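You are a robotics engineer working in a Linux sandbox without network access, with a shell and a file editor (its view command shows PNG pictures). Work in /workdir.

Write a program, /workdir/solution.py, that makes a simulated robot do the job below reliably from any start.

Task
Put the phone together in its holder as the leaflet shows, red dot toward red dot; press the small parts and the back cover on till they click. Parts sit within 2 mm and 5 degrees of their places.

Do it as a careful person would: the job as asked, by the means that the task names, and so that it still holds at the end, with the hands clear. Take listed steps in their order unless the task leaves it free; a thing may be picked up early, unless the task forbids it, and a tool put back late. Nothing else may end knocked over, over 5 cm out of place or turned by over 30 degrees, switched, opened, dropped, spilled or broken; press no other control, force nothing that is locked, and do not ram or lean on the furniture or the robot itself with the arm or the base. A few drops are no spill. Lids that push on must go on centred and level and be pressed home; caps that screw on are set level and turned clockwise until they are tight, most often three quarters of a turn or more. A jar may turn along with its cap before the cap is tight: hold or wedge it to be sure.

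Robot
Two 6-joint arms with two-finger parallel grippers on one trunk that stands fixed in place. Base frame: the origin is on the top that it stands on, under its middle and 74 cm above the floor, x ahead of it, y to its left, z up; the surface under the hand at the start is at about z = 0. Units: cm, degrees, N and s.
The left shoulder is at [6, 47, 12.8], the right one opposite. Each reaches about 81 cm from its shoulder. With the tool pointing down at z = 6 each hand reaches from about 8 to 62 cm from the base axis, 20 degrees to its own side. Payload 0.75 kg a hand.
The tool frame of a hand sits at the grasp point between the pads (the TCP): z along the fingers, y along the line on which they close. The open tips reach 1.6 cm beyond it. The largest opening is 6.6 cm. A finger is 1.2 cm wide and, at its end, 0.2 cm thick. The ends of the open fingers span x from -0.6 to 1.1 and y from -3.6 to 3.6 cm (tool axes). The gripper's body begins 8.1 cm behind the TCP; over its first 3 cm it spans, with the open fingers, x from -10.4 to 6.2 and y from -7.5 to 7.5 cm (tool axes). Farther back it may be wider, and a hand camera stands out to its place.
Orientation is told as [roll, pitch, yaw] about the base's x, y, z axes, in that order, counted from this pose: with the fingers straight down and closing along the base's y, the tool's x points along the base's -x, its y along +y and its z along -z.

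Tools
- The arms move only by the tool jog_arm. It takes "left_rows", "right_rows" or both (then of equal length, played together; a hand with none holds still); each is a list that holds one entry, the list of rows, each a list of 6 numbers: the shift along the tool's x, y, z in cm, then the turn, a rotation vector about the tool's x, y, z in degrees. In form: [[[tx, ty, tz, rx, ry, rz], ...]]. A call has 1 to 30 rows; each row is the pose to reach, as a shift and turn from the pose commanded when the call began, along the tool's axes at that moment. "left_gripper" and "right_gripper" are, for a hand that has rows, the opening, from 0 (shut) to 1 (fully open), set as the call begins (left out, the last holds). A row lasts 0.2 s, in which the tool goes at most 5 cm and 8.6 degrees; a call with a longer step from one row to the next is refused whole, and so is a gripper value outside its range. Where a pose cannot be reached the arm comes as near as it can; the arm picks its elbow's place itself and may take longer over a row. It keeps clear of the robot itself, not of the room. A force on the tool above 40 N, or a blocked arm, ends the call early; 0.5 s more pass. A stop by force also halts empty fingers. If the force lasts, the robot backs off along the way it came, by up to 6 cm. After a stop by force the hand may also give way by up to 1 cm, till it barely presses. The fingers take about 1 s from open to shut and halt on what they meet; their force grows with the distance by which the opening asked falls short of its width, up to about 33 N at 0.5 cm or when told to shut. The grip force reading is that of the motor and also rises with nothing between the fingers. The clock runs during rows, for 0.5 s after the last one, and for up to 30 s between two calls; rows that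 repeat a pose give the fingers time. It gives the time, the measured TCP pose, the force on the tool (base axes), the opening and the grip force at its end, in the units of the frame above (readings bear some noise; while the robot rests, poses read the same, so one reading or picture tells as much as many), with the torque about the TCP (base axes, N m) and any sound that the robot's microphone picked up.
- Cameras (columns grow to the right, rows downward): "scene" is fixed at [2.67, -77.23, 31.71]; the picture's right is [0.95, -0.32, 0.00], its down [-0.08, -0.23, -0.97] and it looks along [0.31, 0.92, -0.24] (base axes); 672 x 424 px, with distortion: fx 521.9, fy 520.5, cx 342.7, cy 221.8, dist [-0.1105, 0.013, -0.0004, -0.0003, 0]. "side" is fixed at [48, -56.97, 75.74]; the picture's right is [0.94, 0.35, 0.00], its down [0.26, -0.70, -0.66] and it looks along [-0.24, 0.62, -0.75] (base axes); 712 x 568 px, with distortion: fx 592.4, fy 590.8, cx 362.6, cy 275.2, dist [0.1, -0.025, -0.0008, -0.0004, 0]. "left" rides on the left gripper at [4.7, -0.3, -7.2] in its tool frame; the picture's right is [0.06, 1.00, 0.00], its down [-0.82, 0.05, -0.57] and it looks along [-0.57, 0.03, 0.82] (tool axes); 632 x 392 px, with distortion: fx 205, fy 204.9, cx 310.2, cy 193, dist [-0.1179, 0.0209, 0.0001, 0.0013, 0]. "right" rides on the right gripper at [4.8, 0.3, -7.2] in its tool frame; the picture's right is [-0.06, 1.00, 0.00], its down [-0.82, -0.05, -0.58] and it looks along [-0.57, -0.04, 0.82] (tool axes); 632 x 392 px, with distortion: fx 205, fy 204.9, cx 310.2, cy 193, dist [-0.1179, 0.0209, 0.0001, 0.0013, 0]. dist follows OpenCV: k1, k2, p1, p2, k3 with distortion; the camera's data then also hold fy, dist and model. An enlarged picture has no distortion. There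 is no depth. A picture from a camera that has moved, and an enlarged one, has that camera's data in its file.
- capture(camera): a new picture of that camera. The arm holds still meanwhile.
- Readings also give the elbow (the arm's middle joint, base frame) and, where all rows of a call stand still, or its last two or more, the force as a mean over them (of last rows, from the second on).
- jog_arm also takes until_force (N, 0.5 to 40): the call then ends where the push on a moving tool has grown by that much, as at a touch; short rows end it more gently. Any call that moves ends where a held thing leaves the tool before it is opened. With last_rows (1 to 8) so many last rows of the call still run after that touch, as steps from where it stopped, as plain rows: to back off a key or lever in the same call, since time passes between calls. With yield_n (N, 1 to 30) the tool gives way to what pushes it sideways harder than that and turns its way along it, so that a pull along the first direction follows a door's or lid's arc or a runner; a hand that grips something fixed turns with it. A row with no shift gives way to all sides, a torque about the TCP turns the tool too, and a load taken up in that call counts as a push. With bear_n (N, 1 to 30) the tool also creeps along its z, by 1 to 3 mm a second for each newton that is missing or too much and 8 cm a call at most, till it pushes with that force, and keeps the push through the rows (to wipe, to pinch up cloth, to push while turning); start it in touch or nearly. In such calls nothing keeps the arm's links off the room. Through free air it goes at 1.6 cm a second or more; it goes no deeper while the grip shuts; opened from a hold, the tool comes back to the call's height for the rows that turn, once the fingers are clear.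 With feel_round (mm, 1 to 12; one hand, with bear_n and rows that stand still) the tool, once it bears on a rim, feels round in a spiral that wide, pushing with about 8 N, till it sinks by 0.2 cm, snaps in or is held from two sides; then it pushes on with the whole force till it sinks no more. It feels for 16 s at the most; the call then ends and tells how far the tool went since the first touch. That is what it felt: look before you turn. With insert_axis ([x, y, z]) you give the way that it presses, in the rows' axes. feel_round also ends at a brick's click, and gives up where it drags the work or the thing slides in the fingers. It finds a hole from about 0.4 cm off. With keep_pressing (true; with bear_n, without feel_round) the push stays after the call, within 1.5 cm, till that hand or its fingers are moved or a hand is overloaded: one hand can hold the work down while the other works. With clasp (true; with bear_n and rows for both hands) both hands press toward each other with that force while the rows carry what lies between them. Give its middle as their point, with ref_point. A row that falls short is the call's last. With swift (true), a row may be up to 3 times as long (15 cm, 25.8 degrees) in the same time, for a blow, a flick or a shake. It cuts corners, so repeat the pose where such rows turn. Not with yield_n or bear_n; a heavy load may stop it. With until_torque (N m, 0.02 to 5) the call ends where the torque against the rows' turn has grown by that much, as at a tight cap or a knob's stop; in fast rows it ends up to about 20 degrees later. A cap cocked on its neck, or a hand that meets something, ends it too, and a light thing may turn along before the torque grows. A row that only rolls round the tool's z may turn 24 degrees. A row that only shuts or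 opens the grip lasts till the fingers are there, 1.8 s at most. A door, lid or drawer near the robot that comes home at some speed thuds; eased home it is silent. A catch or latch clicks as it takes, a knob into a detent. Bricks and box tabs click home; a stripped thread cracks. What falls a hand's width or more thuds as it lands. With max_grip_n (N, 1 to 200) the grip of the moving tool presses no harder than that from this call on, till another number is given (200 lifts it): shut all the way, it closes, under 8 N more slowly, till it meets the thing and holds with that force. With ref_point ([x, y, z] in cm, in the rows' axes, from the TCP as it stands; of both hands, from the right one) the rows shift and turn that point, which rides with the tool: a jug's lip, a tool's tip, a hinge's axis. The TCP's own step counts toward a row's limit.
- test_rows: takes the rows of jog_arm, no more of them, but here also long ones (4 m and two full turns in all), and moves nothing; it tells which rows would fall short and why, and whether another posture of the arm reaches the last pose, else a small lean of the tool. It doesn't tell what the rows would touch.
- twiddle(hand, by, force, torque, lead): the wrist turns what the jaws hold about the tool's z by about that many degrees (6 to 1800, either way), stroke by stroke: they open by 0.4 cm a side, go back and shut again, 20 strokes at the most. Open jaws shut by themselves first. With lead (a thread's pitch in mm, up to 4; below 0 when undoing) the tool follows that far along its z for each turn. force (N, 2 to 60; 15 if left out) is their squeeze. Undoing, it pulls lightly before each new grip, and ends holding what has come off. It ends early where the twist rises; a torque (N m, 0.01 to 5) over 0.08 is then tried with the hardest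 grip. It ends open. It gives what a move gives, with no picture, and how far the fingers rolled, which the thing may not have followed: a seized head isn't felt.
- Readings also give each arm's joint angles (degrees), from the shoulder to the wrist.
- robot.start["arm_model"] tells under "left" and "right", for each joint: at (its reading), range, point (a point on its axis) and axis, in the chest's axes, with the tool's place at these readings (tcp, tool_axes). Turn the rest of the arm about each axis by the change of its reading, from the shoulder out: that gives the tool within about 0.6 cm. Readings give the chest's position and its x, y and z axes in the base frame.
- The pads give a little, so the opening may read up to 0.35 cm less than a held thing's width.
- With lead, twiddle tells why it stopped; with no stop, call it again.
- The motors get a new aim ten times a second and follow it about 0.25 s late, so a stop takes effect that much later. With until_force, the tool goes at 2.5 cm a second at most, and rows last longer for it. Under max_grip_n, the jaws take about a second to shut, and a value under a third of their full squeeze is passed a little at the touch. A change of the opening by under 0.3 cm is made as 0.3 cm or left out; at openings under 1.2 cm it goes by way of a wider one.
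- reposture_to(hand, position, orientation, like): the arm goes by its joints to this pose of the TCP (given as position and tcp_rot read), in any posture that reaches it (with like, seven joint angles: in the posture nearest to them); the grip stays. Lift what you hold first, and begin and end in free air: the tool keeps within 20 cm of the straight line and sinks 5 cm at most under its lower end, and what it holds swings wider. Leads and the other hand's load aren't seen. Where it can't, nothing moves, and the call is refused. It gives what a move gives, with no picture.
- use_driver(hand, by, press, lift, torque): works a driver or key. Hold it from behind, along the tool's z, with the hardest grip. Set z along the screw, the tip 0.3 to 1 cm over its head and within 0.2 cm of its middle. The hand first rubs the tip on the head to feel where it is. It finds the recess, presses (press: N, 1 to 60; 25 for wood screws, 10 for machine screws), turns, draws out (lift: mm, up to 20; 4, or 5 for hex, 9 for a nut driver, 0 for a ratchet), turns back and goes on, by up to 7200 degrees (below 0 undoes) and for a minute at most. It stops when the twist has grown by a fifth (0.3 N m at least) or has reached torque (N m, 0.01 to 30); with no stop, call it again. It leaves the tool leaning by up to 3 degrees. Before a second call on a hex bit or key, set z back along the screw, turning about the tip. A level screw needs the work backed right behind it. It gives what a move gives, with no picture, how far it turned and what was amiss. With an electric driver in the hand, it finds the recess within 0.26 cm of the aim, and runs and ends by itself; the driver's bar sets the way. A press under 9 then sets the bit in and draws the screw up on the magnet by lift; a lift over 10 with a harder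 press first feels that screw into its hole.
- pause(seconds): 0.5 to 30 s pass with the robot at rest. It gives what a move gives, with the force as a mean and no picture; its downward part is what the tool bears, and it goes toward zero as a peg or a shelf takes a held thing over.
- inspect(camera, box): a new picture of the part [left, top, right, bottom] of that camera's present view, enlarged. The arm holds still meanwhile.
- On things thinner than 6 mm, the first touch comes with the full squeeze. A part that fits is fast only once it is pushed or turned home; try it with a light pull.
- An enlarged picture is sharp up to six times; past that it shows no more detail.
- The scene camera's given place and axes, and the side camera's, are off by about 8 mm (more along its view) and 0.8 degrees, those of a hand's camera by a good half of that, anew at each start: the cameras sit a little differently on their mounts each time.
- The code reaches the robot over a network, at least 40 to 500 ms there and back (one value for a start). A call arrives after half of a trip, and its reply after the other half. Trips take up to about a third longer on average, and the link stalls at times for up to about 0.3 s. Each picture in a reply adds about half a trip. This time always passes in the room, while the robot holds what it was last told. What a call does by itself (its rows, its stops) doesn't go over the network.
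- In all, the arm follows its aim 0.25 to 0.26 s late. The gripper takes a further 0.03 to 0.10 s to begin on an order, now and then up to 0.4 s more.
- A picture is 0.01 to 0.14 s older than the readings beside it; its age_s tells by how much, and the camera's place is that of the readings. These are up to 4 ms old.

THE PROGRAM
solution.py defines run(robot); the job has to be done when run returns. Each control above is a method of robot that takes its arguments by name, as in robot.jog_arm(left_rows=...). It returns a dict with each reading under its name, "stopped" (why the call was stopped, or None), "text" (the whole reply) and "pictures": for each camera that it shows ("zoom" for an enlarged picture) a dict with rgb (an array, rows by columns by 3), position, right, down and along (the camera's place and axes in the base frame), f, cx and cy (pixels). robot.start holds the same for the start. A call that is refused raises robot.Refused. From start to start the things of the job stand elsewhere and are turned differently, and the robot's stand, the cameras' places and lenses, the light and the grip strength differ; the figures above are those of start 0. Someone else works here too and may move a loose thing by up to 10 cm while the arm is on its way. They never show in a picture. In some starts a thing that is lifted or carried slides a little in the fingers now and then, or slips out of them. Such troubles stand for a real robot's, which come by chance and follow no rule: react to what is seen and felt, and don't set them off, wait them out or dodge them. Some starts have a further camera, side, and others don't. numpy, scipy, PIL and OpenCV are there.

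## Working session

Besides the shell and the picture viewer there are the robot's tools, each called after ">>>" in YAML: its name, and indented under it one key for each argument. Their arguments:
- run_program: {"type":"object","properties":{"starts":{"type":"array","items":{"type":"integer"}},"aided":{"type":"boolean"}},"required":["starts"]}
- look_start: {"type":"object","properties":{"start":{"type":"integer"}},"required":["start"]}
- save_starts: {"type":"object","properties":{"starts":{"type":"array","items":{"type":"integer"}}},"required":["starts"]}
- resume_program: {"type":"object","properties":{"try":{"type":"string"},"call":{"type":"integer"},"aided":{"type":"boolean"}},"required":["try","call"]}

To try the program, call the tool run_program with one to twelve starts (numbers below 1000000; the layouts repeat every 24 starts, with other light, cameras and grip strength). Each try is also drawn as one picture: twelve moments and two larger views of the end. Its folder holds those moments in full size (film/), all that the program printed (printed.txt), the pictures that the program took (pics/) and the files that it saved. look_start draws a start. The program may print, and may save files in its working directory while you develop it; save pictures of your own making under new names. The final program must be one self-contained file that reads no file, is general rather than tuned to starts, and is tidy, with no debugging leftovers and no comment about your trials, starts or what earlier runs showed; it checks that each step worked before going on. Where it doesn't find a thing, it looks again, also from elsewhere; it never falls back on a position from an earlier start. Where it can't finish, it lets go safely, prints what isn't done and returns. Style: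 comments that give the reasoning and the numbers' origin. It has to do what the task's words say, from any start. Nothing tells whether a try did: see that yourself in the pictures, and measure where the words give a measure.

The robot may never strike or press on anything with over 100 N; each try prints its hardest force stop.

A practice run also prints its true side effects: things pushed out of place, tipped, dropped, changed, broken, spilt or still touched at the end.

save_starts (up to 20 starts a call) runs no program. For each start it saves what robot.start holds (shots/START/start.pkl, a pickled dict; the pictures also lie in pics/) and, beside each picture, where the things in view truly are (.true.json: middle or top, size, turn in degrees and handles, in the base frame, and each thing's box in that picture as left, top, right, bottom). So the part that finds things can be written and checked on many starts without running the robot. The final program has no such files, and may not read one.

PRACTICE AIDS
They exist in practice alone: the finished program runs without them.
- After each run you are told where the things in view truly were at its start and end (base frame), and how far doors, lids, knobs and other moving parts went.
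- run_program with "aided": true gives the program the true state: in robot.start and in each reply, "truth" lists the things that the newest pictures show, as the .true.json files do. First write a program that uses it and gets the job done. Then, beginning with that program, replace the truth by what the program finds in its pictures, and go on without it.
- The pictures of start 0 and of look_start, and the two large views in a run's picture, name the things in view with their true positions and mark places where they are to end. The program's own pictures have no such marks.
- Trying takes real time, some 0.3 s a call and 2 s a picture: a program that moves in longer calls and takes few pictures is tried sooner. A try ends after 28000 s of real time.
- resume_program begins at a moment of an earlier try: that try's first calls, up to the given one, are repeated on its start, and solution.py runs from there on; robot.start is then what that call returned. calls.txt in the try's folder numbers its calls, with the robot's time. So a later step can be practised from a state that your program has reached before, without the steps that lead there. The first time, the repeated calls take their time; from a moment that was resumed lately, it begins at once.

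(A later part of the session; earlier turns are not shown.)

```bash
cd /workdir/dev; cat src/f_job.py
```

```text
# ---------------------------------------------------------------- the job

TRANSIT = 6.0  # height of the fingertips on the way: well over the holder with all on it
OWN = np.eye(4)
# How far a thing may be from where it is expected (cm and degrees, in its own frame).
LYING = [0.04, 0.04, 0.001, 0.01, 0.01, 0.7]
HELD = [0.1, 0.04, 0.03, 0.5, 1.5, 1.0]
LET_GO = [0.1, 0.1, 0.06, 2, 2, 3]
HOME = [0.04, 0.04, 0.02, 0.3, 0.3, 1.5]


class Job:
    def __init__(self, robot):
        self.link = Link(robot)
        self.arms = {side: Arm(self.link, side) for side in BOARDS}
        self.holder = Thing("holder", HOLDER)
        self.things = {"holder": self.holder}
        for side, size in BOARDS.items():
            self.things[side] = Thing(side, board(*size))
        for step in STEPS:
            self.things[step.name] = Thing(step.name, SHAPES[step.name], self.things[step.board],
                                           pose(*step.slot, PEDESTAL), LYING)

    def on(self, site):
        return [thing for thing in self.things.values() if thing.site is site]

    # ---- looking

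    def survey(self, arm, site):
        """Finds a board or the holder from high above."""
        holder = site is self.holder
        size, height, side = ((15.3, 7.7), PAD, 0) if holder else (BOARDS[site.name], 0.4, arm.sign)
        for x, y in ((24, 3), (16, 0), (32, 6)) if holder else ((24, 24), (15, 24), (32, 30), (22, 38)):
            arm.travel(pose(x, y * arm.sign, 26 if holder else 30))
            view, old = arm.picture(), site.home
            rough = likeliest_place(view, *size, height, side)[1]
            found = []
            for flip in range(0, 360, 90 if abs(size[0] - size[1]) < 2 else 180):
                site.put(None, rough @ pose(yaw=flip))
                loose = {site: ([1.5, 1.5, 1.5, 4, 4, 4], inv(site.pose) @ view.pose)}
                fit([view], [site], loose, (2, 1.4, 0.8, 0.5))
                share = fit([view], self.on(site), loose, (0.7, 0.5, 0.3))
                # The holder's ends differ by the red dot alone.
                dot = view.colours(view.project(apply(site.local, [[[8.7, 0, 0.87]]])))[0, 0] @ RED
                found.append((dot if holder else share, share, site.local))
            _, share, seen = max(found, key=lambda candidate: candidate[0])
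            site.put(None, old)
            if share > 0.5:
                if old is None or not holder:
                    # What tilts the site in the picture is the hand's own error.
                    hand = pose(*arm.pose[:3, 3])
                    upright = twist([0, 0, 0, *np.degrees(np.cross(seen[:3, 2], [0, 0, 1]))])
                    level = hand @ upright @ inv(hand) @ seen
                    site.home = pose(*level[:2, 3], 0, yaw_of(level))
                site.local = seen
                arm.correct([view], site)
                return
        raise Trouble(f"the {site.name} {'was' if holder else 'board was'} not found")

    def locate(self, arm, site):
        """Measures the hand's pose from the whole picture, after a long move."""
        view, found = arm.picture().without(self.on(arm)), []
        loose = {site: ([1, 1, 0.5, 1.5, 1.5, 1.5], inv(site.home) @ arm.pose)}
        for x, y in ((0, 0), (1, 0), (-1, 0), (0, 1), (0, -1)):
            site.local = pose(x, y) @ site.home
            found.append((fit([view], self.on(site), loose, (1, 0.7, 0.5, 0.35, 0.2, 0.1)), site.local))
            if found[-1][0] > 0.75:
                break
        share, seen = max(found, key=lambda candidate: candidate[0])
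        site.local = seen if share > 0.45 else site.home
        arm.correct([view], site)
        return share > 0.45

    def look(self, arm, site, at, doubt=0.3):
        """Measures the hand's pose finely from a thing and what is round it; these may have moved too."""
        view = arm.picture(at.corners(max(1.2, 3.5 - at.shape.half.max())))
        for part in self.on(arm):
            self.measure([view], part, HELD, (0.12, 0.07, 0.04, 0.03))
        view, things = view.without(self.on(arm)), self.on(site)
        loose = {site: (doubt * np.array([1, 1, 0.7, 1.5, 1.5, 2]), inv(site.home) @ arm.pose)}
        fit([view], things, loose, doubt * np.array([1.5, 1, 0.6]))
        loose.update({thing: (thing.play, OWN) for thing in things if thing.play})
        if fit([view], things, loose, (0.1, 0.06, 0.04, 0.03)) < 0.3:
            site.local = site.home
            raise Trouble(f"the {arm.side} hand lost sight of the {site.name}")
        arm.correct([view], site)
        return view

    def measure(self, views, thing, play, reaches=(0.3, 0.2, 0.1, 0.06, 0.03, 0.03)):
        """Measures a thing's pose in views whose own poses are known; returns how well it fits."""
        others = [other for other in self.on(thing.site) if other is not thing]
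        return fit(views, [thing], {thing: (play, OWN)}, reaches, others)

    # ---- moving

    def rise(self, arm):
        if arm.pose[2, 3] < TRANSIT - 1:
            arm.travel(pose(z=TRANSIT - arm.pose[2, 3]) @ arm.pose, 1.5)

    def park(self, arm):
        self.rise(arm)
        arm.travel(pose(28, 42 * arm.sign, 22), 4)

    def approach(self, arm, site, goal, opening=None):
        """Brings the hand over goal at the height for transit."""
        for other in self.arms.values():
            if other is not arm and other.pose[1, 3] * other.sign < 38:
                self.park(other)
        self.rise(arm)
        over = pose(z=TRANSIT - goal[2, 3]) @ goal
        arm.recall(site, over)
        arm.travel(over, opening=opening)
        arm.aim(arm.command)

    def hand_on(self, arm, step, spot, yaw, beside):
        """The hand's pose in a part's frame, leaning as far as the reach to its seat calls for.

        The lowest corner of leaning fingers is what touches, so that comes to the spot, or beside
        it by this much toward the low side.
        """
        seat = self.things[step.seat].pose @ pose(*step.place)
        arm.recall(self.holder, seat)
        upright = min((pose(*spot, yaw + flip) for flip in (0, 180)), key=lambda T: abs(arm.wound(seat @ T)))
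        lean = arm.lean_for(pose(z=1) @ seat @ upright, [0, 1, 0], EASY_STRETCH)
        low = -np.sign(lean[2, 0]) * min(1, tilt_of(lean) / 5)
        hand = upright @ pose(low * beside) @ lean @ pose(-0.5 * low)
        return pose(z=spot[2] - apply(hand, [[0.5, 0, 0], [-0.5, 0, 0]])[:, 2].min()) @ hand

    def grip_for(self, arm, step):
        return self.hand_on(arm, step, step.grip[:3], step.grip[3], 0.15)

    def rehearse(self, arm, step):
        """Measures the arm's error at the place of a part that will hide the holder."""
        goal = pose(z=0.8) @ self.things[step.seat].pose @ pose(*step.place) @ self.grip_for(arm, step)
        self.approach(arm, self.holder, goal, FULL_OPENING)
        if not self.locate(arm, self.holder):
            raise Trouble("holder lost")
        arm.travel(goal, 1.0)
        self.look(arm, self.holder, self.holder)

    def pick(self, arm, step):
        part = self.things[step.name]
        site, grip = part.site, self.grip_for(arm, step)
        opening = min(FULL_OPENING, step.width + 1.0)
        self.approach(arm, site, part.pose @ grip, opening)
        if not self.locate(arm, site):
            raise Trouble("board lost")
        arm.travel(pose(z=1.8) @ part.pose @ grip, 1.5)
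        if self.measure([self.look(arm, site, part)], part, [0.3, 0.3, 0.001, 0.01, 0.01, 3]) < 0.5:
            raise Trouble("part lost")
        part.home = part.local
        top = part.shape.top - step.grip[2]
        arm.settle(pose(z=top + 0.5) @ part.pose @ grip, 0.1, 0.15)
        self.look(arm, site, part, 0.12)
        if opening - step.width < 0.5:
            arm.settle(pose(z=top + 0.15) @ part.pose @ grip, 0.04, 0.06, lane=0.1)
            self.look(arm, site, part, 0.08)
            arm.settle(part.pose @ grip, 0.1, 0.04, lane=0.06)
        else:
            arm.settle(pose(z=0.1) @ part.pose @ grip, 0.1, 0.08, lane=0.15)
        self.look(arm, site, part, 0.08)
        arm.settle(part.pose @ grip, 0.06, 0.035, lane=0.1)
        arm.grip(0, max_grip_n=step.squeeze)
        part.play = [0.15, 0.15, 0.01, 0.5, 0.5, 2]
        self.look(arm, site, part, 0.08)
        part.put(arm, inv(arm.pose) @ part.pose)
        arm.travel(pose(z=2.5) @ arm.pose, 0.7)
        return self.measure([arm.picture(part.corners(0.5))], part, HELD)

    def place(self, arm, step):
        part, seat, holder = self.things[step.name], self.things[step.seat], self.holder

        def hand_for(height):
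            return seat.pose @ pose(*step.place) @ pose(z=height) @ inv(part.local)

        half = part.shape.half.max()
        self.approach(arm, holder, hand_for(0))
        tips = rectangle(inv(part.local), 0.5, step.width / 2)
        release = max(step.drop, step.ledge - tips[:, 2].min())
        if half > 5:
            arm.recall(holder, hand_for(release))
        else:
            if not self.locate(arm, holder):
                raise Trouble("holder lost")
            arm.travel(hand_for(release + 1.5), 1.5)
            self.look(arm, holder, part)
        turn = min(0.7, np.degrees(0.02 / half))
        arm.travel(hand_for(release + 0.9), 1.0)
        arm.settle(hand_for(release + 0.5), 0.1, 0.15)
        self.look(arm, holder, part, 0.12)
        arm.settle(hand_for(release + 0.12), 0.06, 0.06, lane=0.1)
        self.look(arm, holder, part, 0.06)
        for _ in range(2):
            arm.settle(hand_for(release), 0.025, 0.04, turn, lane=0.03)
            self.look(arm, holder, part, 0.05)
        arm.settle(hand_for(release), 0.03, 0.06, turn, lane=0.03)
        arm.grip(min(FULL_OPENING, step.width + 0.45))
        part.put(seat, pose(z=0.08 * bool(step.presses)) @ pose(*step.place), LET_GO)
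        self.look(arm, holder, part, 0.08)
        start = arm.pose
        if step.width > 6:
            arm.settle(pose(z=part.shape.top - step.grip[2] + 0.15) @ start, 0.1, 0.08, lane=0.07)
        arm.travel(pose(z=2.0) @ start, 0.7)
        arm.grip(FULL_OPENING)
        share = self.measure([self.look(arm, holder, part)], part, LET_GO)
        if not step.presses:
            part.put(seat, pose(*step.place), LYING)
        return share

    def press(self, arm, step, spot):
        part, holder = self.things[step.name], self.holder
        hand = self.hand_on(arm, step, spot, step.grip[3], 0)
        if np.linalg.norm((arm.pose - part.pose @ hand)[:2, 3]) > 2:
            self.approach(arm, holder, part.pose @ hand, FULL_OPENING)
            self.locate(arm, holder)
        arm.travel(pose(z=1.2) @ part.pose @ hand, 1.0)
        self.look(arm, holder, part)
        goal = part.pose @ hand
        arm.grip(0, max_grip_n=15)
        arm.settle(pose(z=0.5) @ goal, 0.1, 0.15)
        arm.settle(pose(z=0.1) @ goal, 0.07, 0.08, lane=0.1)
        clicked = arm.push(np.arange(4, 34, 3))
        arm.travel(pose(z=2.0) @ goal, 0.7)
        arm.grip(FULL_OPENING)
        if clicked and spot == step.presses[-1]:
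            part.home = pose(*step.place)
        self.measure([self.look(arm, holder, part)], part, LET_GO)
        if clicked and spot == step.presses[-1]:
            part.play = HOME
        return clicked

    def prepare(self):
        for arm in self.arms.values():
            arm.aim(pose(28, 42 * arm.sign, 22))
            if not arm.calibrate():
                raise Trouble(f"the {arm.side} camera does not see its fingers")
        for side, arm in self.arms.items():
            self.survey(arm, self.things[side])
            self.survey(arm, self.holder)
            self.park(arm)
```

```bash
cd /workdir/dev; cat src/c_arm.py
```

```text
# ---------------------------------------------------------------- the arms

# The hand frame sits midway between the fingertips' ends, z up and y along the closing line. The
# tips reach 1.6 cm beyond the TCP and span the tool's x from -0.6 to 1.1 cm.
TIPS = DOWN @ pose(x=-0.25, z=-1.6)
FULL_OPENING = 6.6
# From shoulder to wrist the straight arm measures 60.6 cm. Fine work keeps the elbow bent by 35
# degrees, plain moves by 25.
EASY_STRETCH, FULL_STRETCH = 57.8, 59.2
STIFFNESS = np.array([4.4, 4.4, 4.4, 1.5, 1.5, 1.5])  # N m a degree, measured by pressing on the table


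def finger(side, opening, length):
    """The silhouette of a fingertip as the hand camera sees it, in the hand frame.

    It runs down the outer edge on the camera's side, round the 1.0 x 0.16 cm end and up the far
    inner edge. The slopes were measured in pictures at several openings.
    """
    corners = np.array([[-0.5 - 0.201 * length, 0.157 + 0.456 * length, length],
                        [-0.5, 0.157, 0], [-0.5, 0, 0], [0.5, 0, 0],
                        [0.5 + 0.346 * length, 0.096 * length, length]])
    return (corners + [0, opening / 2 - 0.009, 0]) * [1, side, 1]


def fingers(opening):
    edges = []
    for side in (1, -1):
        corners = finger(side, opening, 2.0)[::side]
        edges += [Edge(a, b, DARK, 0.08) for a, b in zip(corners, corners[1:])]
    return Shape(edges)


class Chain:
    """An arm's six joints, from the model that the robot gives."""

    JOINTS = [0, 1, 3, 4, 5, 6]  # the third of the seven is fixed

    def __init__(self, model, chest):
        self.at = np.array(model["at"])[self.JOINTS]
        self.points = apply(chest, model["point"])[self.JOINTS]
        axes = np.array(model["axis"])[self.JOINTS] @ chest[:3, :3].T
        self.axes = axes / np.linalg.norm(axes, axis=1, keepdims=True)
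        self.hand = chest @ frame_of(model["tcp"], model["tool_axes"]) @ TIPS
        self.shoulder, self.wrist = self.points[1], apply(inv(self.hand), self.points[4])

    def forward(self, joints):
        """The hand's pose, and how it shifts (cm) and turns (degrees) per degree of each joint."""
        T, axes, points = np.eye(4), [], []
        for axis, point, angle in zip(self.axes, self.points, joints - self.at):
            axes.append(T[:3, :3] @ axis)
            points.append(apply(T, point))
            T = T @ pose(*point) @ twist([0, 0, 0, *axis * angle]) @ pose(*-point)
        T = T @ self.hand
        return T, np.c_[np.radians(np.cross(axes, T[:3, 3] - points)), axes].T

    def solve(self, goal, joints):
        for _ in range(30):
            T, slopes = self.forward(joints)
            miss = np.r_[goal[:3, 3] - T[:3, 3], untwist(goal @ inv(T))[3:]]
            step = np.linalg.lstsq(slopes, miss, rcond=1e-4)[0]
            joints = joints + step * min(1, 20 / (np.abs(step).max() + 1e-9))
            if np.abs(miss).max() < 1e-4:
                break
        return joints


class Link:
    """The robot's controls; it keeps the newest readings and all that the microphone heard."""

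    def __init__(self, robot):
        self.robot, self.reading, self.clicks, self.calm = robot, robot.start, 0, True

    def call(self, control, **arguments):
        reply = getattr(self.robot, control)(**arguments)
        if "left_position" in reply:
            self.reading, self.calm = reply, control == "pause"
        self.clicks += any(sound in str(reply.get("heard")) for sound in ("snap", "click"))
        return reply

    def rest(self):
        """Waits for the wrist to stop swinging; a picture brings no readings of its own."""
        if not self.calm:
            self.call("pause", seconds=0.5)


class Arm:
    """An arm with its hand camera. Goals are true poses of the hand frame in the world.

    The readings come from the motors and are off by millimetres and degrees. Each look at known
    things measures that error (shift and turn), which then holds near that pose.
    """

    def __init__(self, link, side):
        start = link.robot.start
        self.link, self.side, self.sign = link, side, 1 if side == "left" else -1
        model = start["arm_model"][side]
        self.chain = Chain(model, pose(*np.subtract(self.reading("position"), model["tcp"])))
        self.lens = start["pictures"][side]
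        camera = frame_of(self.lens["position"], [self.lens[k] for k in ("right", "down", "along")])
        self.mount = inv(self.read) @ camera
        self.shift, self.turn, self.errors = np.zeros(3), np.eye(4), {}
        self.command, self.toggle, self.landed, self.bias = self.read, 0, False, np.zeros((2, 3))

    # ---- readings

    def reading(self, name):
        return self.link.reading[f"{self.side}_{name}"]

    @property
    def read(self):
        T = pose(*self.reading("position"))
        T[:3, :3] = Rotation.from_euler("xyz", self.reading("tcp_rot"), degrees=True).as_matrix()
        return T @ DOWN @ TIPS

    @property
    def pose(self):
        return self.to_true(self.read)

    @property
    def joints(self):
        """The joint angles, refined by the pose, which is given with more digits."""
        joints, read = np.array(self.reading("joint angles"))[Chain.JOINTS], self.read
        T, slopes = self.chain.forward(joints)
        miss = np.r_[read[:3, 3] - T[:3, 3], untwist(read @ inv(T))[3:]]
        # The readings scatter by 0.03 degrees for a joint, 0.01 cm and 0.05 degrees for the pose.
        noise = np.diag(np.square([0.01] * 3 + [0.05] * 3)) / 0.03 ** 2
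        return joints + slopes.T @ np.linalg.solve(slopes @ slopes.T + noise, miss)

    def to_true(self, read):
        return pose(*read[:3, 3] + self.shift) @ self.turn @ pose(*-read[:3, 3]) @ read

    def to_read(self, true):
        return pose(*true[:3, 3] - self.shift) @ inv(self.turn) @ pose(*-true[:3, 3]) @ true

    def correct(self, views, site):
        """Takes in that a site appears away from its home in these views: it is the hand that is off."""
        back, site.local = site.home @ inv(site.local), site.home
        read, true = self.read, back @ self.pose
        self.shift = true[:3, 3] - read[:3, 3]
        self.turn = frame_of([0, 0, 0], read[:3, :3] @ true[:3, :3].T)
        self.errors.setdefault(site.name, []).append((true, self.shift, self.turn))
        for view in views:
            view.pose = back @ view.pose

    def recall(self, site, goal):
        """Takes up the error that was measured nearest to goal; a degree of lean counts as 2 mm."""
        def distance(sample):
            return np.linalg.norm(sample[0][:3, 3] - goal[:3, 3]) + 11 * np.linalg.norm(sample[0][:3, 2] - goal[:3, 2])

        if site.name in self.errors:
            _, self.shift, self.turn = min(self.errors[site.name][::-1], key=distance)

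    # ---- pictures

    def picture(self, points=None):
        """A picture enlarged to hold these points of the world, or the whole one."""
        self.link.rest()
        height, width = self.lens["rgb"].shape[:2]
        box = [0, 0, width, height]
        if points is not None:
            local = apply(inv(self.pose @ self.mount), points)
            flat = local[:, :2] / np.maximum(local[:, 2:], 0.5 * np.hypot(*local[:, :2].T)[:, None])
            k1, k2 = self.lens["dist"][:2]
            r2 = (flat ** 2).sum(1, keepdims=True)
            pixels = flat * (1 + k1 * r2 + k2 * r2 ** 2) * self.lens["f"]
            pixels += [self.lens["cx"], self.lens["cy"]]
            # Below the fingertips, at two thirds of the height, the camera sees only the room.
            pixels = np.clip(pixels, 0, [width, 0.66 * height])
            low, high = pixels.min(0), pixels.max(0)
            half = np.clip(max((high - low) / [width, height]), 1 / 6, 1) * np.array([width, height]) / 2
            middle = np.clip((low + high) / 2, half, [width, height] - half)
            box = [int(round(v)) for v in (*middle - half, *middle + half)]
        reply = self.link.call("inspect", camera=self.side, box=box)
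        view = View(reply["pictures"]["zoom"], self.pose @ self.mount)
        for side in (1, -1):
            # From 1.2 cm above its tip, a finger and the gripper fill the picture out to its side.
            corners = np.vstack([finger(side, self.reading("opening"), 1.2)[:-1],
                                 finger(side, self.reading("opening"), 8.0)[-1]])
            corners = np.vstack([corners, corners[[-1, 0]] + [0, 40 * side, 0]])
            outline = view.project(apply(self.pose, corners)).round().astype(np.int32)
            cv2.fillPoly(view.masked, [outline], 1)
        view.masked = cv2.dilate(view.masked, np.ones((7, 7), np.uint8))
        return view

    def calibrate(self):
        """Finds the camera's true place on the hand from the fingertips in its pictures."""
        self.grip(FULL_OPENING)
        tips = np.vstack([finger(side, FULL_OPENING, 1.0) for side in (1, -1)])
        seen = Thing("fingers", fingers(self.reading("opening")), None, np.eye(4))
        for close, reaches in ((False, (1.5, 1, 0.6, 0.3, 0.15)), (True, (0.2, 0.1, 0.05, 0.03, 0.03))):
            view = self.picture(apply(self.pose @ seen.local, tips) if close else None)
            view.masked[:], view.pose = 0, self.mount
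            # The mount is off by up to 1 cm along the camera's view, 0.5 cm across and 0.5 degrees.
            share = fit([view], [seen], {seen: ([1, 1, 2, 0.5, 0.5, 0.5], self.mount)}, reaches)
        self.mount = inv(seen.local) @ self.mount
        return share > 0.8

    # ---- moves

    def play(self, commands, opening=None, **options):
        """Sends poses of the hand, as the readings count them, as rows."""
        back = inv(self.command @ inv(TIPS))
        options[f"{self.side}_rows"] = [[untwist(back @ T @ inv(TIPS)).tolist() for T in commands]]
        if opening is not None:
            options[f"{self.side}_gripper"] = float(np.clip(opening / FULL_OPENING, 0, 1))
        self.command = commands[-1]
        return self.link.call("jog_arm", **options)["stopped"]

    def grip(self, opening, **options):
        return self.play([self.command] * 3, opening, **options)

    def aim(self, command):
        """Sends a pose outright. Unlike rows, which count from the last command, it cannot drift."""
        tcp = command @ inv(TIPS) @ DOWN
        self.command = command
        return self.link.call("reposture_to", hand=self.side, position=tcp[:3, 3].tolist(),
                              orientation=Rotation.from_matrix(tcp[:3, :3]).as_euler("xyz", True).tolist(),
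                              like=self.reading("joint angles"))["stopped"]

    def wound(self, T):
        """The wrist's turn for a pose: its yaw, counted from the direction of the arm."""
        outward = T[:2, 3] - self.chain.shoulder[:2]
        return wrap(yaw_of(T) - np.degrees(np.arctan2(outward[1], outward[0])))

    def stretch(self, goal):
        return np.linalg.norm(apply(self.to_read(goal), self.chain.wrist) - self.chain.shoulder)

    def lean_for(self, goal, axis, stretch):
        """The least turn about an axis of the hand frame that brings goal within reach."""
        for angle in np.arange(0, 45, 0.5):
            for lean in (twist([0, 0, 0, *np.multiply(axis, sign * angle)]) for sign in (1, -1)):
                if self.stretch(goal @ lean) < stretch:
                    return lean
        raise Trouble(f"the {self.side} arm cannot reach {goal[:3, 3].round()}")

    def glide(self, command, step, opening=None):
        """Takes the command along a straight line, step cm and 7 degrees a row at most."""
        start = self.command
        # The wrist cannot turn through 180 degrees, so the hand takes the way that avoids it.
        winding = self.wound(command) - self.wound(start)
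        turn = winding + wrap(yaw_of(command) - yaw_of(start) - winding)
        run = command[:3, 3] - start[:3, 3]
        lean = untwist(inv(pose(yaw=turn) @ start) @ command)[3:]
        count = int(np.ceil(max(np.linalg.norm(run) / step, (abs(turn) + np.linalg.norm(lean)) / 7, 1)))
        rows = [pose(*start[:3, 3] + s * run, s * turn) @ pose(*-start[:3, 3]) @ start
                @ twist([0, 0, 0, *s * lean]) for s in np.arange(1, count + 1) / count]
        # A row's turn is a rotation vector from the call's start, so a call turns under 180 degrees.
        for first in range(0, count, 24):
            stopped = self.play(rows[first:first + 24] + rows[-1:] * 2 * (first + 24 >= count), opening)
            if stopped:
                raise Trouble(f"the {self.side} arm was stopped: {stopped}")

    def lead(self, joints, change):
        """The command under which the joints, from where they are, go on by change (degrees).

        The command has to carry the arm's weight and then to overcome most of the friction; inside
        the friction a joint still creeps by about 4 % of its lead each second. The values were
        measured in free air. The shoulder's grow with the reach, which is its lift per degree.
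        """
        lift = self.chain.forward(joints + change)[1][2, 1]
        sag = np.array([0, 1.3 * lift, -0.47, 0, -0.05, 0])
        rub = np.array([0.26, 0.2 - 0.4 * lift, 0.25, 0.05, 0.05, 0.15])
        return joints + change + sag + rub * np.tanh(change / 0.06)

    def travel(self, goal, step=3.0, opening=None):
        """A plain move, good to a few millimetres; the hand leans where it must to get there."""
        sideways = np.cross([0, 0, 1], goal[:3, 3] - self.chain.shoulder) @ goal[:3, :3]
        goal = goal @ self.lean_for(goal, sideways / np.linalg.norm(sideways), FULL_STRETCH)
        joints = self.joints
        guess = joints + np.eye(6)[5] * (self.wound(self.to_read(goal)) - self.wound(self.read))
        change = self.chain.solve(self.to_read(goal), guess) - joints
        self.glide(self.chain.forward(self.lead(joints, change))[0], step, opening)

    def miss(self, goal):
        """The shift and turn that the fingertips lack to goal, in the base's axes."""
        target, read = self.to_read(goal), self.read
        return np.r_[target[:3, 3] - read[:3, 3], untwist(target @ inv(read))[3:]]

    def step(self, goal, gently):
        """A short move toward goal; gently, the big joints only creep and so stop at a touch.

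        Every new command lands the loose wrist anew, with a scatter of about 0.6 mm at the tips,
        but one within 1.3 mm of the last is ignored. The shoulder has friction to spare, so its
        command takes turns being 1.1 mm high and low, which it does not follow.
        """
        joints = self.joints
        change = self.chain.solve(self.to_read(goal), joints) - joints
        slopes = self.chain.forward(joints)[1][[0, 1, 5, 2]]
        if gently:
            # The wrist makes up for the miss in x, y and yaw, and the shoulder for the height.
            miss = self.miss(goal)[[0, 1, 5, 2]]
            shoulder = np.linalg.solve(slopes[:, [1, 3, 4, 5]], miss)[0]
            change[:3] = np.clip([change[0], shoulder, change[2] / 10], -0.03, [0.03, 0.07, 0.03])
            change[1] = max(change[1], 0.6 * shoulder)
            change[3:] = np.linalg.solve(slopes[:3, 3:], miss[:3])
            if self.landed:
                self.bias[self.toggle] += 0.35 * change[3:]
        else:
            self.bias = np.zeros((2, 3))
        self.toggle, self.landed = 1 - self.toggle, gently
        aim = self.lead(joints, change)
        aim[1] += 0.22 * (self.toggle - 0.5) / slopes[3, 1]
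        aim[3:] += self.bias[self.toggle]
        return self.aim(self.chain.forward(aim)[0])

    def settle(self, goal, across, up, turn=1.0, lane=None):
        """Brings the fingertips to goal within across (level) and up (cm) and turn (yaw, degrees).

        It steps till the wrist happens to land well. With a lane (cm) it goes gently: within that
        of the line to goal it keeps the command and lets the shoulder creep on. Returns whether it
        got there; it gives up where something under the hand stops it.
        """
        left, best, idle, self.landed = np.inf, np.inf, 0, False
        for _ in range(120):
            miss = self.miss(goal)
            level, fall = np.hypot(*miss[:2]), abs(miss[2])
            if abs(miss[5]) < turn and level < across and fall < up:
                return True
            idle = (idle + 1) * (miss[2] < -up and fall > best - 0.02)
            best = min(best, fall) if idle else fall
            if idle > 12:
                break
            if lane and abs(miss[5]) < turn and level < lane and up < fall < left - 0.012:
                self.link.call("pause", seconds=float(np.clip(40 * fall, 1.5, 3)))
                left, self.landed = fall, False
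            else:
                self.step(goal, bool(lane))
                left = np.inf
        return False

    def push(self, forces):
        """Bears straight down with each force in turn (N) till something clicks, then lets off.

        A command that simply lay lower would push sideways half as hard, since the wrist is softer
        than the shoulder. So each joint gets the lead that its own share of the load calls for.
        """
        joints, clicks = self.joints, self.link.clicks
        share = -np.degrees(self.chain.forward(joints)[1][2]) / 100 / STIFFNESS
        for force in forces:
            stopped = self.play([self.chain.forward(self.lead(joints, force * share))[0]] * 2)
            if stopped or self.link.clicks > clicks:
                break
        self.play([self.chain.forward(self.lead(joints, s * force * share))[0] for s in (0.6, 0.3, 0)])
        return self.link.clicks > clicks


class Trouble(Exception):
    """A step did not work out."""
```

```bash
cd /workdir/dev; cat src/b_edges.py src/e_find.py
```

```text
# ---------------------------------------------------------------- edge models

# How the inside of an outline differs from its outside, as a direction in RGB. Only the sign along
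# this direction is used, so the light's brightness and colour do not matter. ANY takes every step.
BLUE = np.array([-1.0, 0.0, 1.0]) / np.sqrt(2)
LIGHT = np.ones(3) / np.sqrt(3)
RED = np.array([2.0, -1.0, -1.0]) / np.sqrt(6)
GREEN = np.array([-1.0, 2.0, -1.0]) / np.sqrt(6)
WARM, DARK, ANY = -BLUE, -LIGHT, np.zeros(3)
GRAIN = 6.0  # grey levels: smaller steps are the camera's noise


def spread_over(length, step):
    count = int(np.ceil(length / step - 0.05))
    return (np.arange(count) + 0.5) / max(count, 1)


class Outline:
    """A rectangle with round corners (a circle where they meet), as points on its edge.

    z is one height, or two for an upright side: the height of the edge that shows on the sides
    that face the camera, and on the others. That is (foot, top) for a block, (top, foot) for a pit.
    """

    def __init__(self, x, y, length, width, radius, z, contrast, step=0.1, corners=True):
        a, b = length / 2 - radius, width / 2 - radius
        spots, normals = [], []
        for k, (cx, cy, run) in enumerate([(a, b, b), (-a, b, a), (-a, -b, b), (a, -b, a)]):
            n = np.array([np.cos(k * np.pi / 2), np.sin(k * np.pi / 2)])
            for s in spread_over(2 * run, step):
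                spots.append([cx, cy] + radius * n + 2 * run * s * np.array([n[1], -n[0]]))
                normals.append(n)
            for s in spread_over(radius * np.pi / 2 if corners else 0, step):
                n = np.array([np.cos((k + s) * np.pi / 2), np.sin((k + s) * np.pi / 2)])
                spots.append([cx, cy] + radius * n)
                normals.append(n)
        spots, count = np.array(spots) + [x, y], len(spots)
        self.near, self.far = (np.c_[spots, np.full(count, height)] for height in np.resize(z, 2))
        self.along = np.cross([0, 0, 1.0], np.c_[normals, np.zeros(count)])
        self.contrast = np.tile(contrast, (count, 1))


class Edge:
    """A straight edge that, seen from above, has the thing on its left."""

    def __init__(self, start, end, contrast, step=0.1):
        run = np.subtract(end, start)
        self.near = self.far = start + np.outer(spread_over(np.linalg.norm(run), step), run)
        self.along = np.tile(run / np.linalg.norm(run), (len(self.far), 1))
        self.contrast = np.tile(contrast, (len(self.far), 1))


class Shape:
    """A rigid thing: its outlines, and boxes (x, y, length, width, foot, top) that hide others."""

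    def __init__(self, outlines, boxes=()):
        self.near, self.far, self.along, self.contrast = (
            np.vstack([getattr(outline, name) for outline in outlines])
            for name in ("near", "far", "along", "contrast"))
        self.outward = np.cross(self.along, [0, 0, 1.0])
        self.half, self.top = np.abs(self.far[:, :2]).max(0), self.far[:, 2].max()
        boxes = np.reshape(boxes, (-1, 6))
        self.low = np.c_[boxes[:, :2] - boxes[:, 2:4] / 2, boxes[:, 4]]
        self.high = np.c_[boxes[:, :2] + boxes[:, 2:4] / 2, boxes[:, 5]]

    def hides(self, eye, points, margin):
        """Which points lie behind a box, seen from eye; all in this shape's own frame."""
        ray = eye - points + 1e-9
        grow = np.outer(margin, [1, 1, 0]) - 0.015  # a box does not hide its own edges
        hidden = np.zeros(len(points), bool)
        for low, high in zip(self.low, self.high):
            t0, t1 = ((low - grow - points) / ray).T, ((high + grow - points) / ray).T
            enter, leave = np.maximum.reduce(np.minimum(t0, t1)), np.minimum.reduce(np.maximum(t0, t1))
            hidden |= (enter < leave) & (leave > 0) & (enter < 1)
        return hidden


class Thing:
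    """A thing and where it is, counted from its base: another thing, an arm or the table (None).

    home is where it is expected, play how far it may be from there (3 in cm, 3 in degrees), local
    the newest measurement, and share how much of its outline that measurement found.
    """

    def __init__(self, name, shape, base=None, home=None, play=None):
        self.name, self.shape, self.share = name, shape, 0.0
        self.put(base, home, play)

    def put(self, base, home, play=None):
        self.base, self.home, self.local, self.play = base, home, home, play

    @property
    def pose(self):
        return self.local if self.base is None else self.base.pose @ self.local

    @property
    def stack(self):
        """The thing and all that carries it, down to a board, the holder or an arm."""
        if isinstance(self.base, Thing):
            return [self, *self.base.stack]
        return [self] if self.base is None else [self, self.base]

    @property
    def site(self):
        return self.stack[-1]

    def corners(self, margin):
        return rectangle(self.pose, *self.shape.half + margin)


def rectangle(T, half_length, half_width):
    return apply(T, [[i * half_length, j * half_width, 0] for i in (1, -1) for j in (1, -1)])


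# ---------------------------------------------------------------- pictures

class View:
    """An enlarged picture, which has no distortion, and the pose that its camera is taken to have."""

    def __init__(self, picture, camera):
        self.rgb = np.asarray(picture["rgb"])[..., :3].astype(np.float32)
        self.f, self.centre = picture["f"], np.array([picture["cx"], picture["cy"]])
        self.pose = camera
        self.size = np.array(self.rgb.shape[1::-1])
        self.masked = np.zeros(self.rgb.shape[:2], np.uint8)

    def without(self, things):
        """This view with the outlines of these things masked."""
        view, cover = copy.copy(self), np.zeros_like(self.masked)
        for thing in things:
            shape = thing.shape
            pixels = self.project(apply(thing.pose, np.vstack([shape.near, shape.far, shape.far * [1, 1, 0]])))
            cv2.fillConvexPoly(cover, cv2.convexHull(np.clip(pixels, -9999, 9999).astype(np.int32)), 1)
        view.masked = self.masked | cv2.dilate(cover, np.ones((7, 7), np.uint8))
        return view

    def local(self, points):
        return (points - self.pose[:3, 3]) @ self.pose[:3, :3]

    def project(self, points):
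        local = self.local(points)
        return self.centre + self.f * local[..., :2] / np.maximum(local[..., 2:], 0.1)

    def colours(self, pixels):
        pixels = pixels.astype(np.float32)
        return cv2.remap(self.rgb, pixels[..., 0], pixels[..., 1], cv2.INTER_LINEAR,
                         borderMode=cv2.BORDER_REPLICATE)

    def free(self, pixels):
        """Which pixels lie in the picture and not on the fingers."""
        inside = ((pixels > 3) & (pixels < self.size - 4)).all(-1)
        u, v = np.moveaxis(np.where(inside[..., None], pixels, 0).round().astype(int), -1, 0)
        return inside & (self.masked[v, u] == 0)

    def edges(self, things, others=()):
        """The visible edge points of things: place, direction, contrast and the thing's index."""
        found, eye = [], self.pose[:3, 3]
        for index, thing in enumerate(things):
            shape, T = thing.shape, thing.pose
            facing = ((apply(inv(T), eye) - shape.far) * shape.outward).sum(1) > 0
            points = apply(T, np.where(facing[:, None], shape.near, shape.far))
            found.append((points, shape.along @ T[:3, :3].T, shape.contrast, np.full(len(points), index)))
        points, along, contrast, owner = (np.concatenate(column) for column in zip(*found))
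        keep = self.free(self.project(points))
        for index, thing in enumerate([*things, *others]):
            back, margin = inv(thing.pose), 0.03 * (owner[keep] != index)
            keep[keep] = ~thing.shape.hides(apply(back, eye), apply(back, points[keep]), margin)
        return points[keep], along[keep], contrast[keep], owner[keep]

    def across(self, points, along):
        """The pixels of edge points and their outward normals in the picture."""
        pixels = self.project(points)
        step = self.project(points + 0.01 * along) - pixels
        step /= np.linalg.norm(step, axis=1, keepdims=True) + 1e-12
        return pixels, np.c_[-step[:, 1], step[:, 0]]

    def steps(self, pixels, normals, contrast, reach):
        """Where within reach (pixels) along each normal the colour steps most, and how strongly."""
        if not len(pixels):
            return np.zeros(0), np.zeros(0)
        offsets = np.arange(-reach.max() - 2.5, reach.max() + 2.6, 0.5)
        line = pixels[:, None] + offsets[:, None] * normals[:, None]
        side = np.c_[normals[:, 1], -normals[:, 0]][:, None]
        profile = sum(self.colours(line + s * side) for s in (-1.2, 0, 1.2)) / 3
        fall = (profile[:, :-4] + profile[:, 1:-3] - profile[:, 3:-1] - profile[:, 4:]) / 2
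        strength = np.where(contrast.any(1)[:, None], np.einsum("nkc,nc->nk", fall, contrast),
                            np.linalg.norm(fall, axis=2))
        offsets, middle, reach = offsets[3:-3], strength[:, 1:-1], reach[:, None]
        peak = (middle >= strength[:, :-2]) & (middle > strength[:, 2:]) & (np.abs(offsets) < reach + 1)
        worth = np.where(peak & self.free(line[:, 3:-3]), np.sqrt(np.maximum(middle, 0)), 0)
        best = (worth * np.exp(-0.5 * (offsets / reach) ** 2)).argmax(1)
        row = np.arange(len(best))
        left, mid, right = (strength[row, best + i] for i in range(3))
        fine = 0.25 * (left - right) / np.minimum(left - 2 * mid + right, -1e-6)
        return offsets[best] + np.clip(fine, -0.5, 0.5), worth[row, best] ** 2

    def match(self, things, others, reach):
        """For each visible edge point: its place and owner, how far the picture's edge lies off it
        (cm, within reach), that edge's strength, how a shift of the point counts, and a pixel's size."""
        points, along, contrast, owner = self.edges(things, others)
        pixels, normals = self.across(points, along)
        local = self.local(points)
        pixel = np.maximum(local[:, 2], 2) / self.f
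        offset, strength = self.steps(pixels, normals, contrast, np.clip(reach / pixel, 2, 40))
        pull = np.c_[normals, -(normals * local[:, :2]).sum(1) / local[:, 2]] @ self.pose[:3, :3].T
        return points, owner, offset * pixel, strength, pull, pixel


def fit(views, things, loose, reaches, others=()):
    """Moves the loose things so that the outlines of things fall on the edges in the views.

    loose gives for each thing that may move its play and the frame, in its own, that this play
    counts in. others only hide. reaches holds the search widths in cm, coarse to fine. Returns
    the share of the visible edge points that were found in the end.
    """
    prior = np.diag(1 / np.square(np.concatenate([play for play, _ in loose.values()])))
    carries = np.array([[base in thing.stack for thing in things] for base in loose])
    for reach in reaches:
        matches = [view.match(things, others, reach) for view in views]
        points, owner, offset, strength, pull, pixel = (np.concatenate(column) for column in zip(*matches))
        slopes, so_far = [], []
        for carried, (thing, (_, pivot)) in zip(carries, loose.items()):
            T = thing.pose @ pivot
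            turn = np.radians(np.cross(points - T[:3, 3], pull))
            slopes.append(np.c_[pull @ T[:3, :3], turn @ T[:3, :3]] * carried[owner, None])
            so_far.append(untwist(inv(thing.home @ pivot) @ thing.local @ pivot))
        J, so_far = np.hstack(slopes), np.concatenate(so_far)
        # An edge is good to a third of a pixel and the outlines to 0.1 mm. Some 16 neighbouring
        # points share such an error, so together they count for one.
        scatter = np.hypot(pixel / 3, 0.01)
        trust = np.clip((strength - GRAIN) / (3 * GRAIN), 0, 1) / (16 * scatter ** 2 + (reach / 4) ** 2)
        change = np.zeros(len(prior))
        for width in reach * np.geomspace(1.5, 0.35, 5):
            weight = trust * np.maximum(0, 1 - ((offset - J @ change) / np.maximum(width, 3 * scatter)) ** 2) ** 2
            change = np.linalg.solve(J.T @ (weight[:, None] * J) + prior, J.T @ (weight * offset) - prior @ so_far)
        for move, (thing, (_, pivot)) in zip(change.reshape(-1, 6), loose.items()):
            thing.local = thing.local @ pivot @ twist(move) @ inv(pivot)
    found = (np.abs(offset - J @ change) < 2.5 * scatter) & (strength > GRAIN)
    for index, thing in enumerate(things):
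        thing.share = found[owner == index].sum() / max(12, (owner == index).sum())
    return found.sum() / max(12, len(found))


def likeliest_place(view, length, width, z, side):
    """Where a blue rectangle of this size lies at height z, as (score, level pose), or roughly so.

    The picture is laid flat on a grid; the score is the share of a band inside the rectangle's
    edge that is blue and of a band outside it that is not. side keeps to one half of the table.
    """
    cell = 0.5
    xs, ys = np.arange(-5, 65, cell), np.arange(-60, 60, cell)
    grid = np.stack([*np.meshgrid(xs, ys, indexing="ij"), np.full((len(xs), len(ys)), z)], -1)
    pixels = view.project(grid)
    colour = view.colours(pixels)
    blue = (colour[..., 2] - colour[..., 0]) > 0.15 * colour.sum(-1) + 2
    flat = (np.where(blue, 1, -1) * view.free(pixels)).astype(np.float32)
    u, v = np.meshgrid(*[np.arange(-40, 41) * cell] * 2, indexing="ij")
    best = (-1, None)
    for yaw in range(-180, 0, 4):
        c, s = np.cos(np.radians(yaw)), np.sin(np.radians(yaw))
        out = np.maximum(np.abs(c * u + s * v) - length / 2, np.abs(c * v - s * u) - width / 2)
        bands = np.float32((out > -2) & (out < 0)) - np.float32((out > 0) & (out < 1.5))
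        score = cv2.filter2D(flat, -1, bands, borderType=cv2.BORDER_CONSTANT) / np.abs(bands).sum()
        score[:, side * ys < 0] = -1
        i, j = np.unravel_index(score.argmax(), score.shape)
        if score[i, j] > best[0]:
            best = score[i, j], pose(xs[i], ys[j], 0, yaw)
    return best
```

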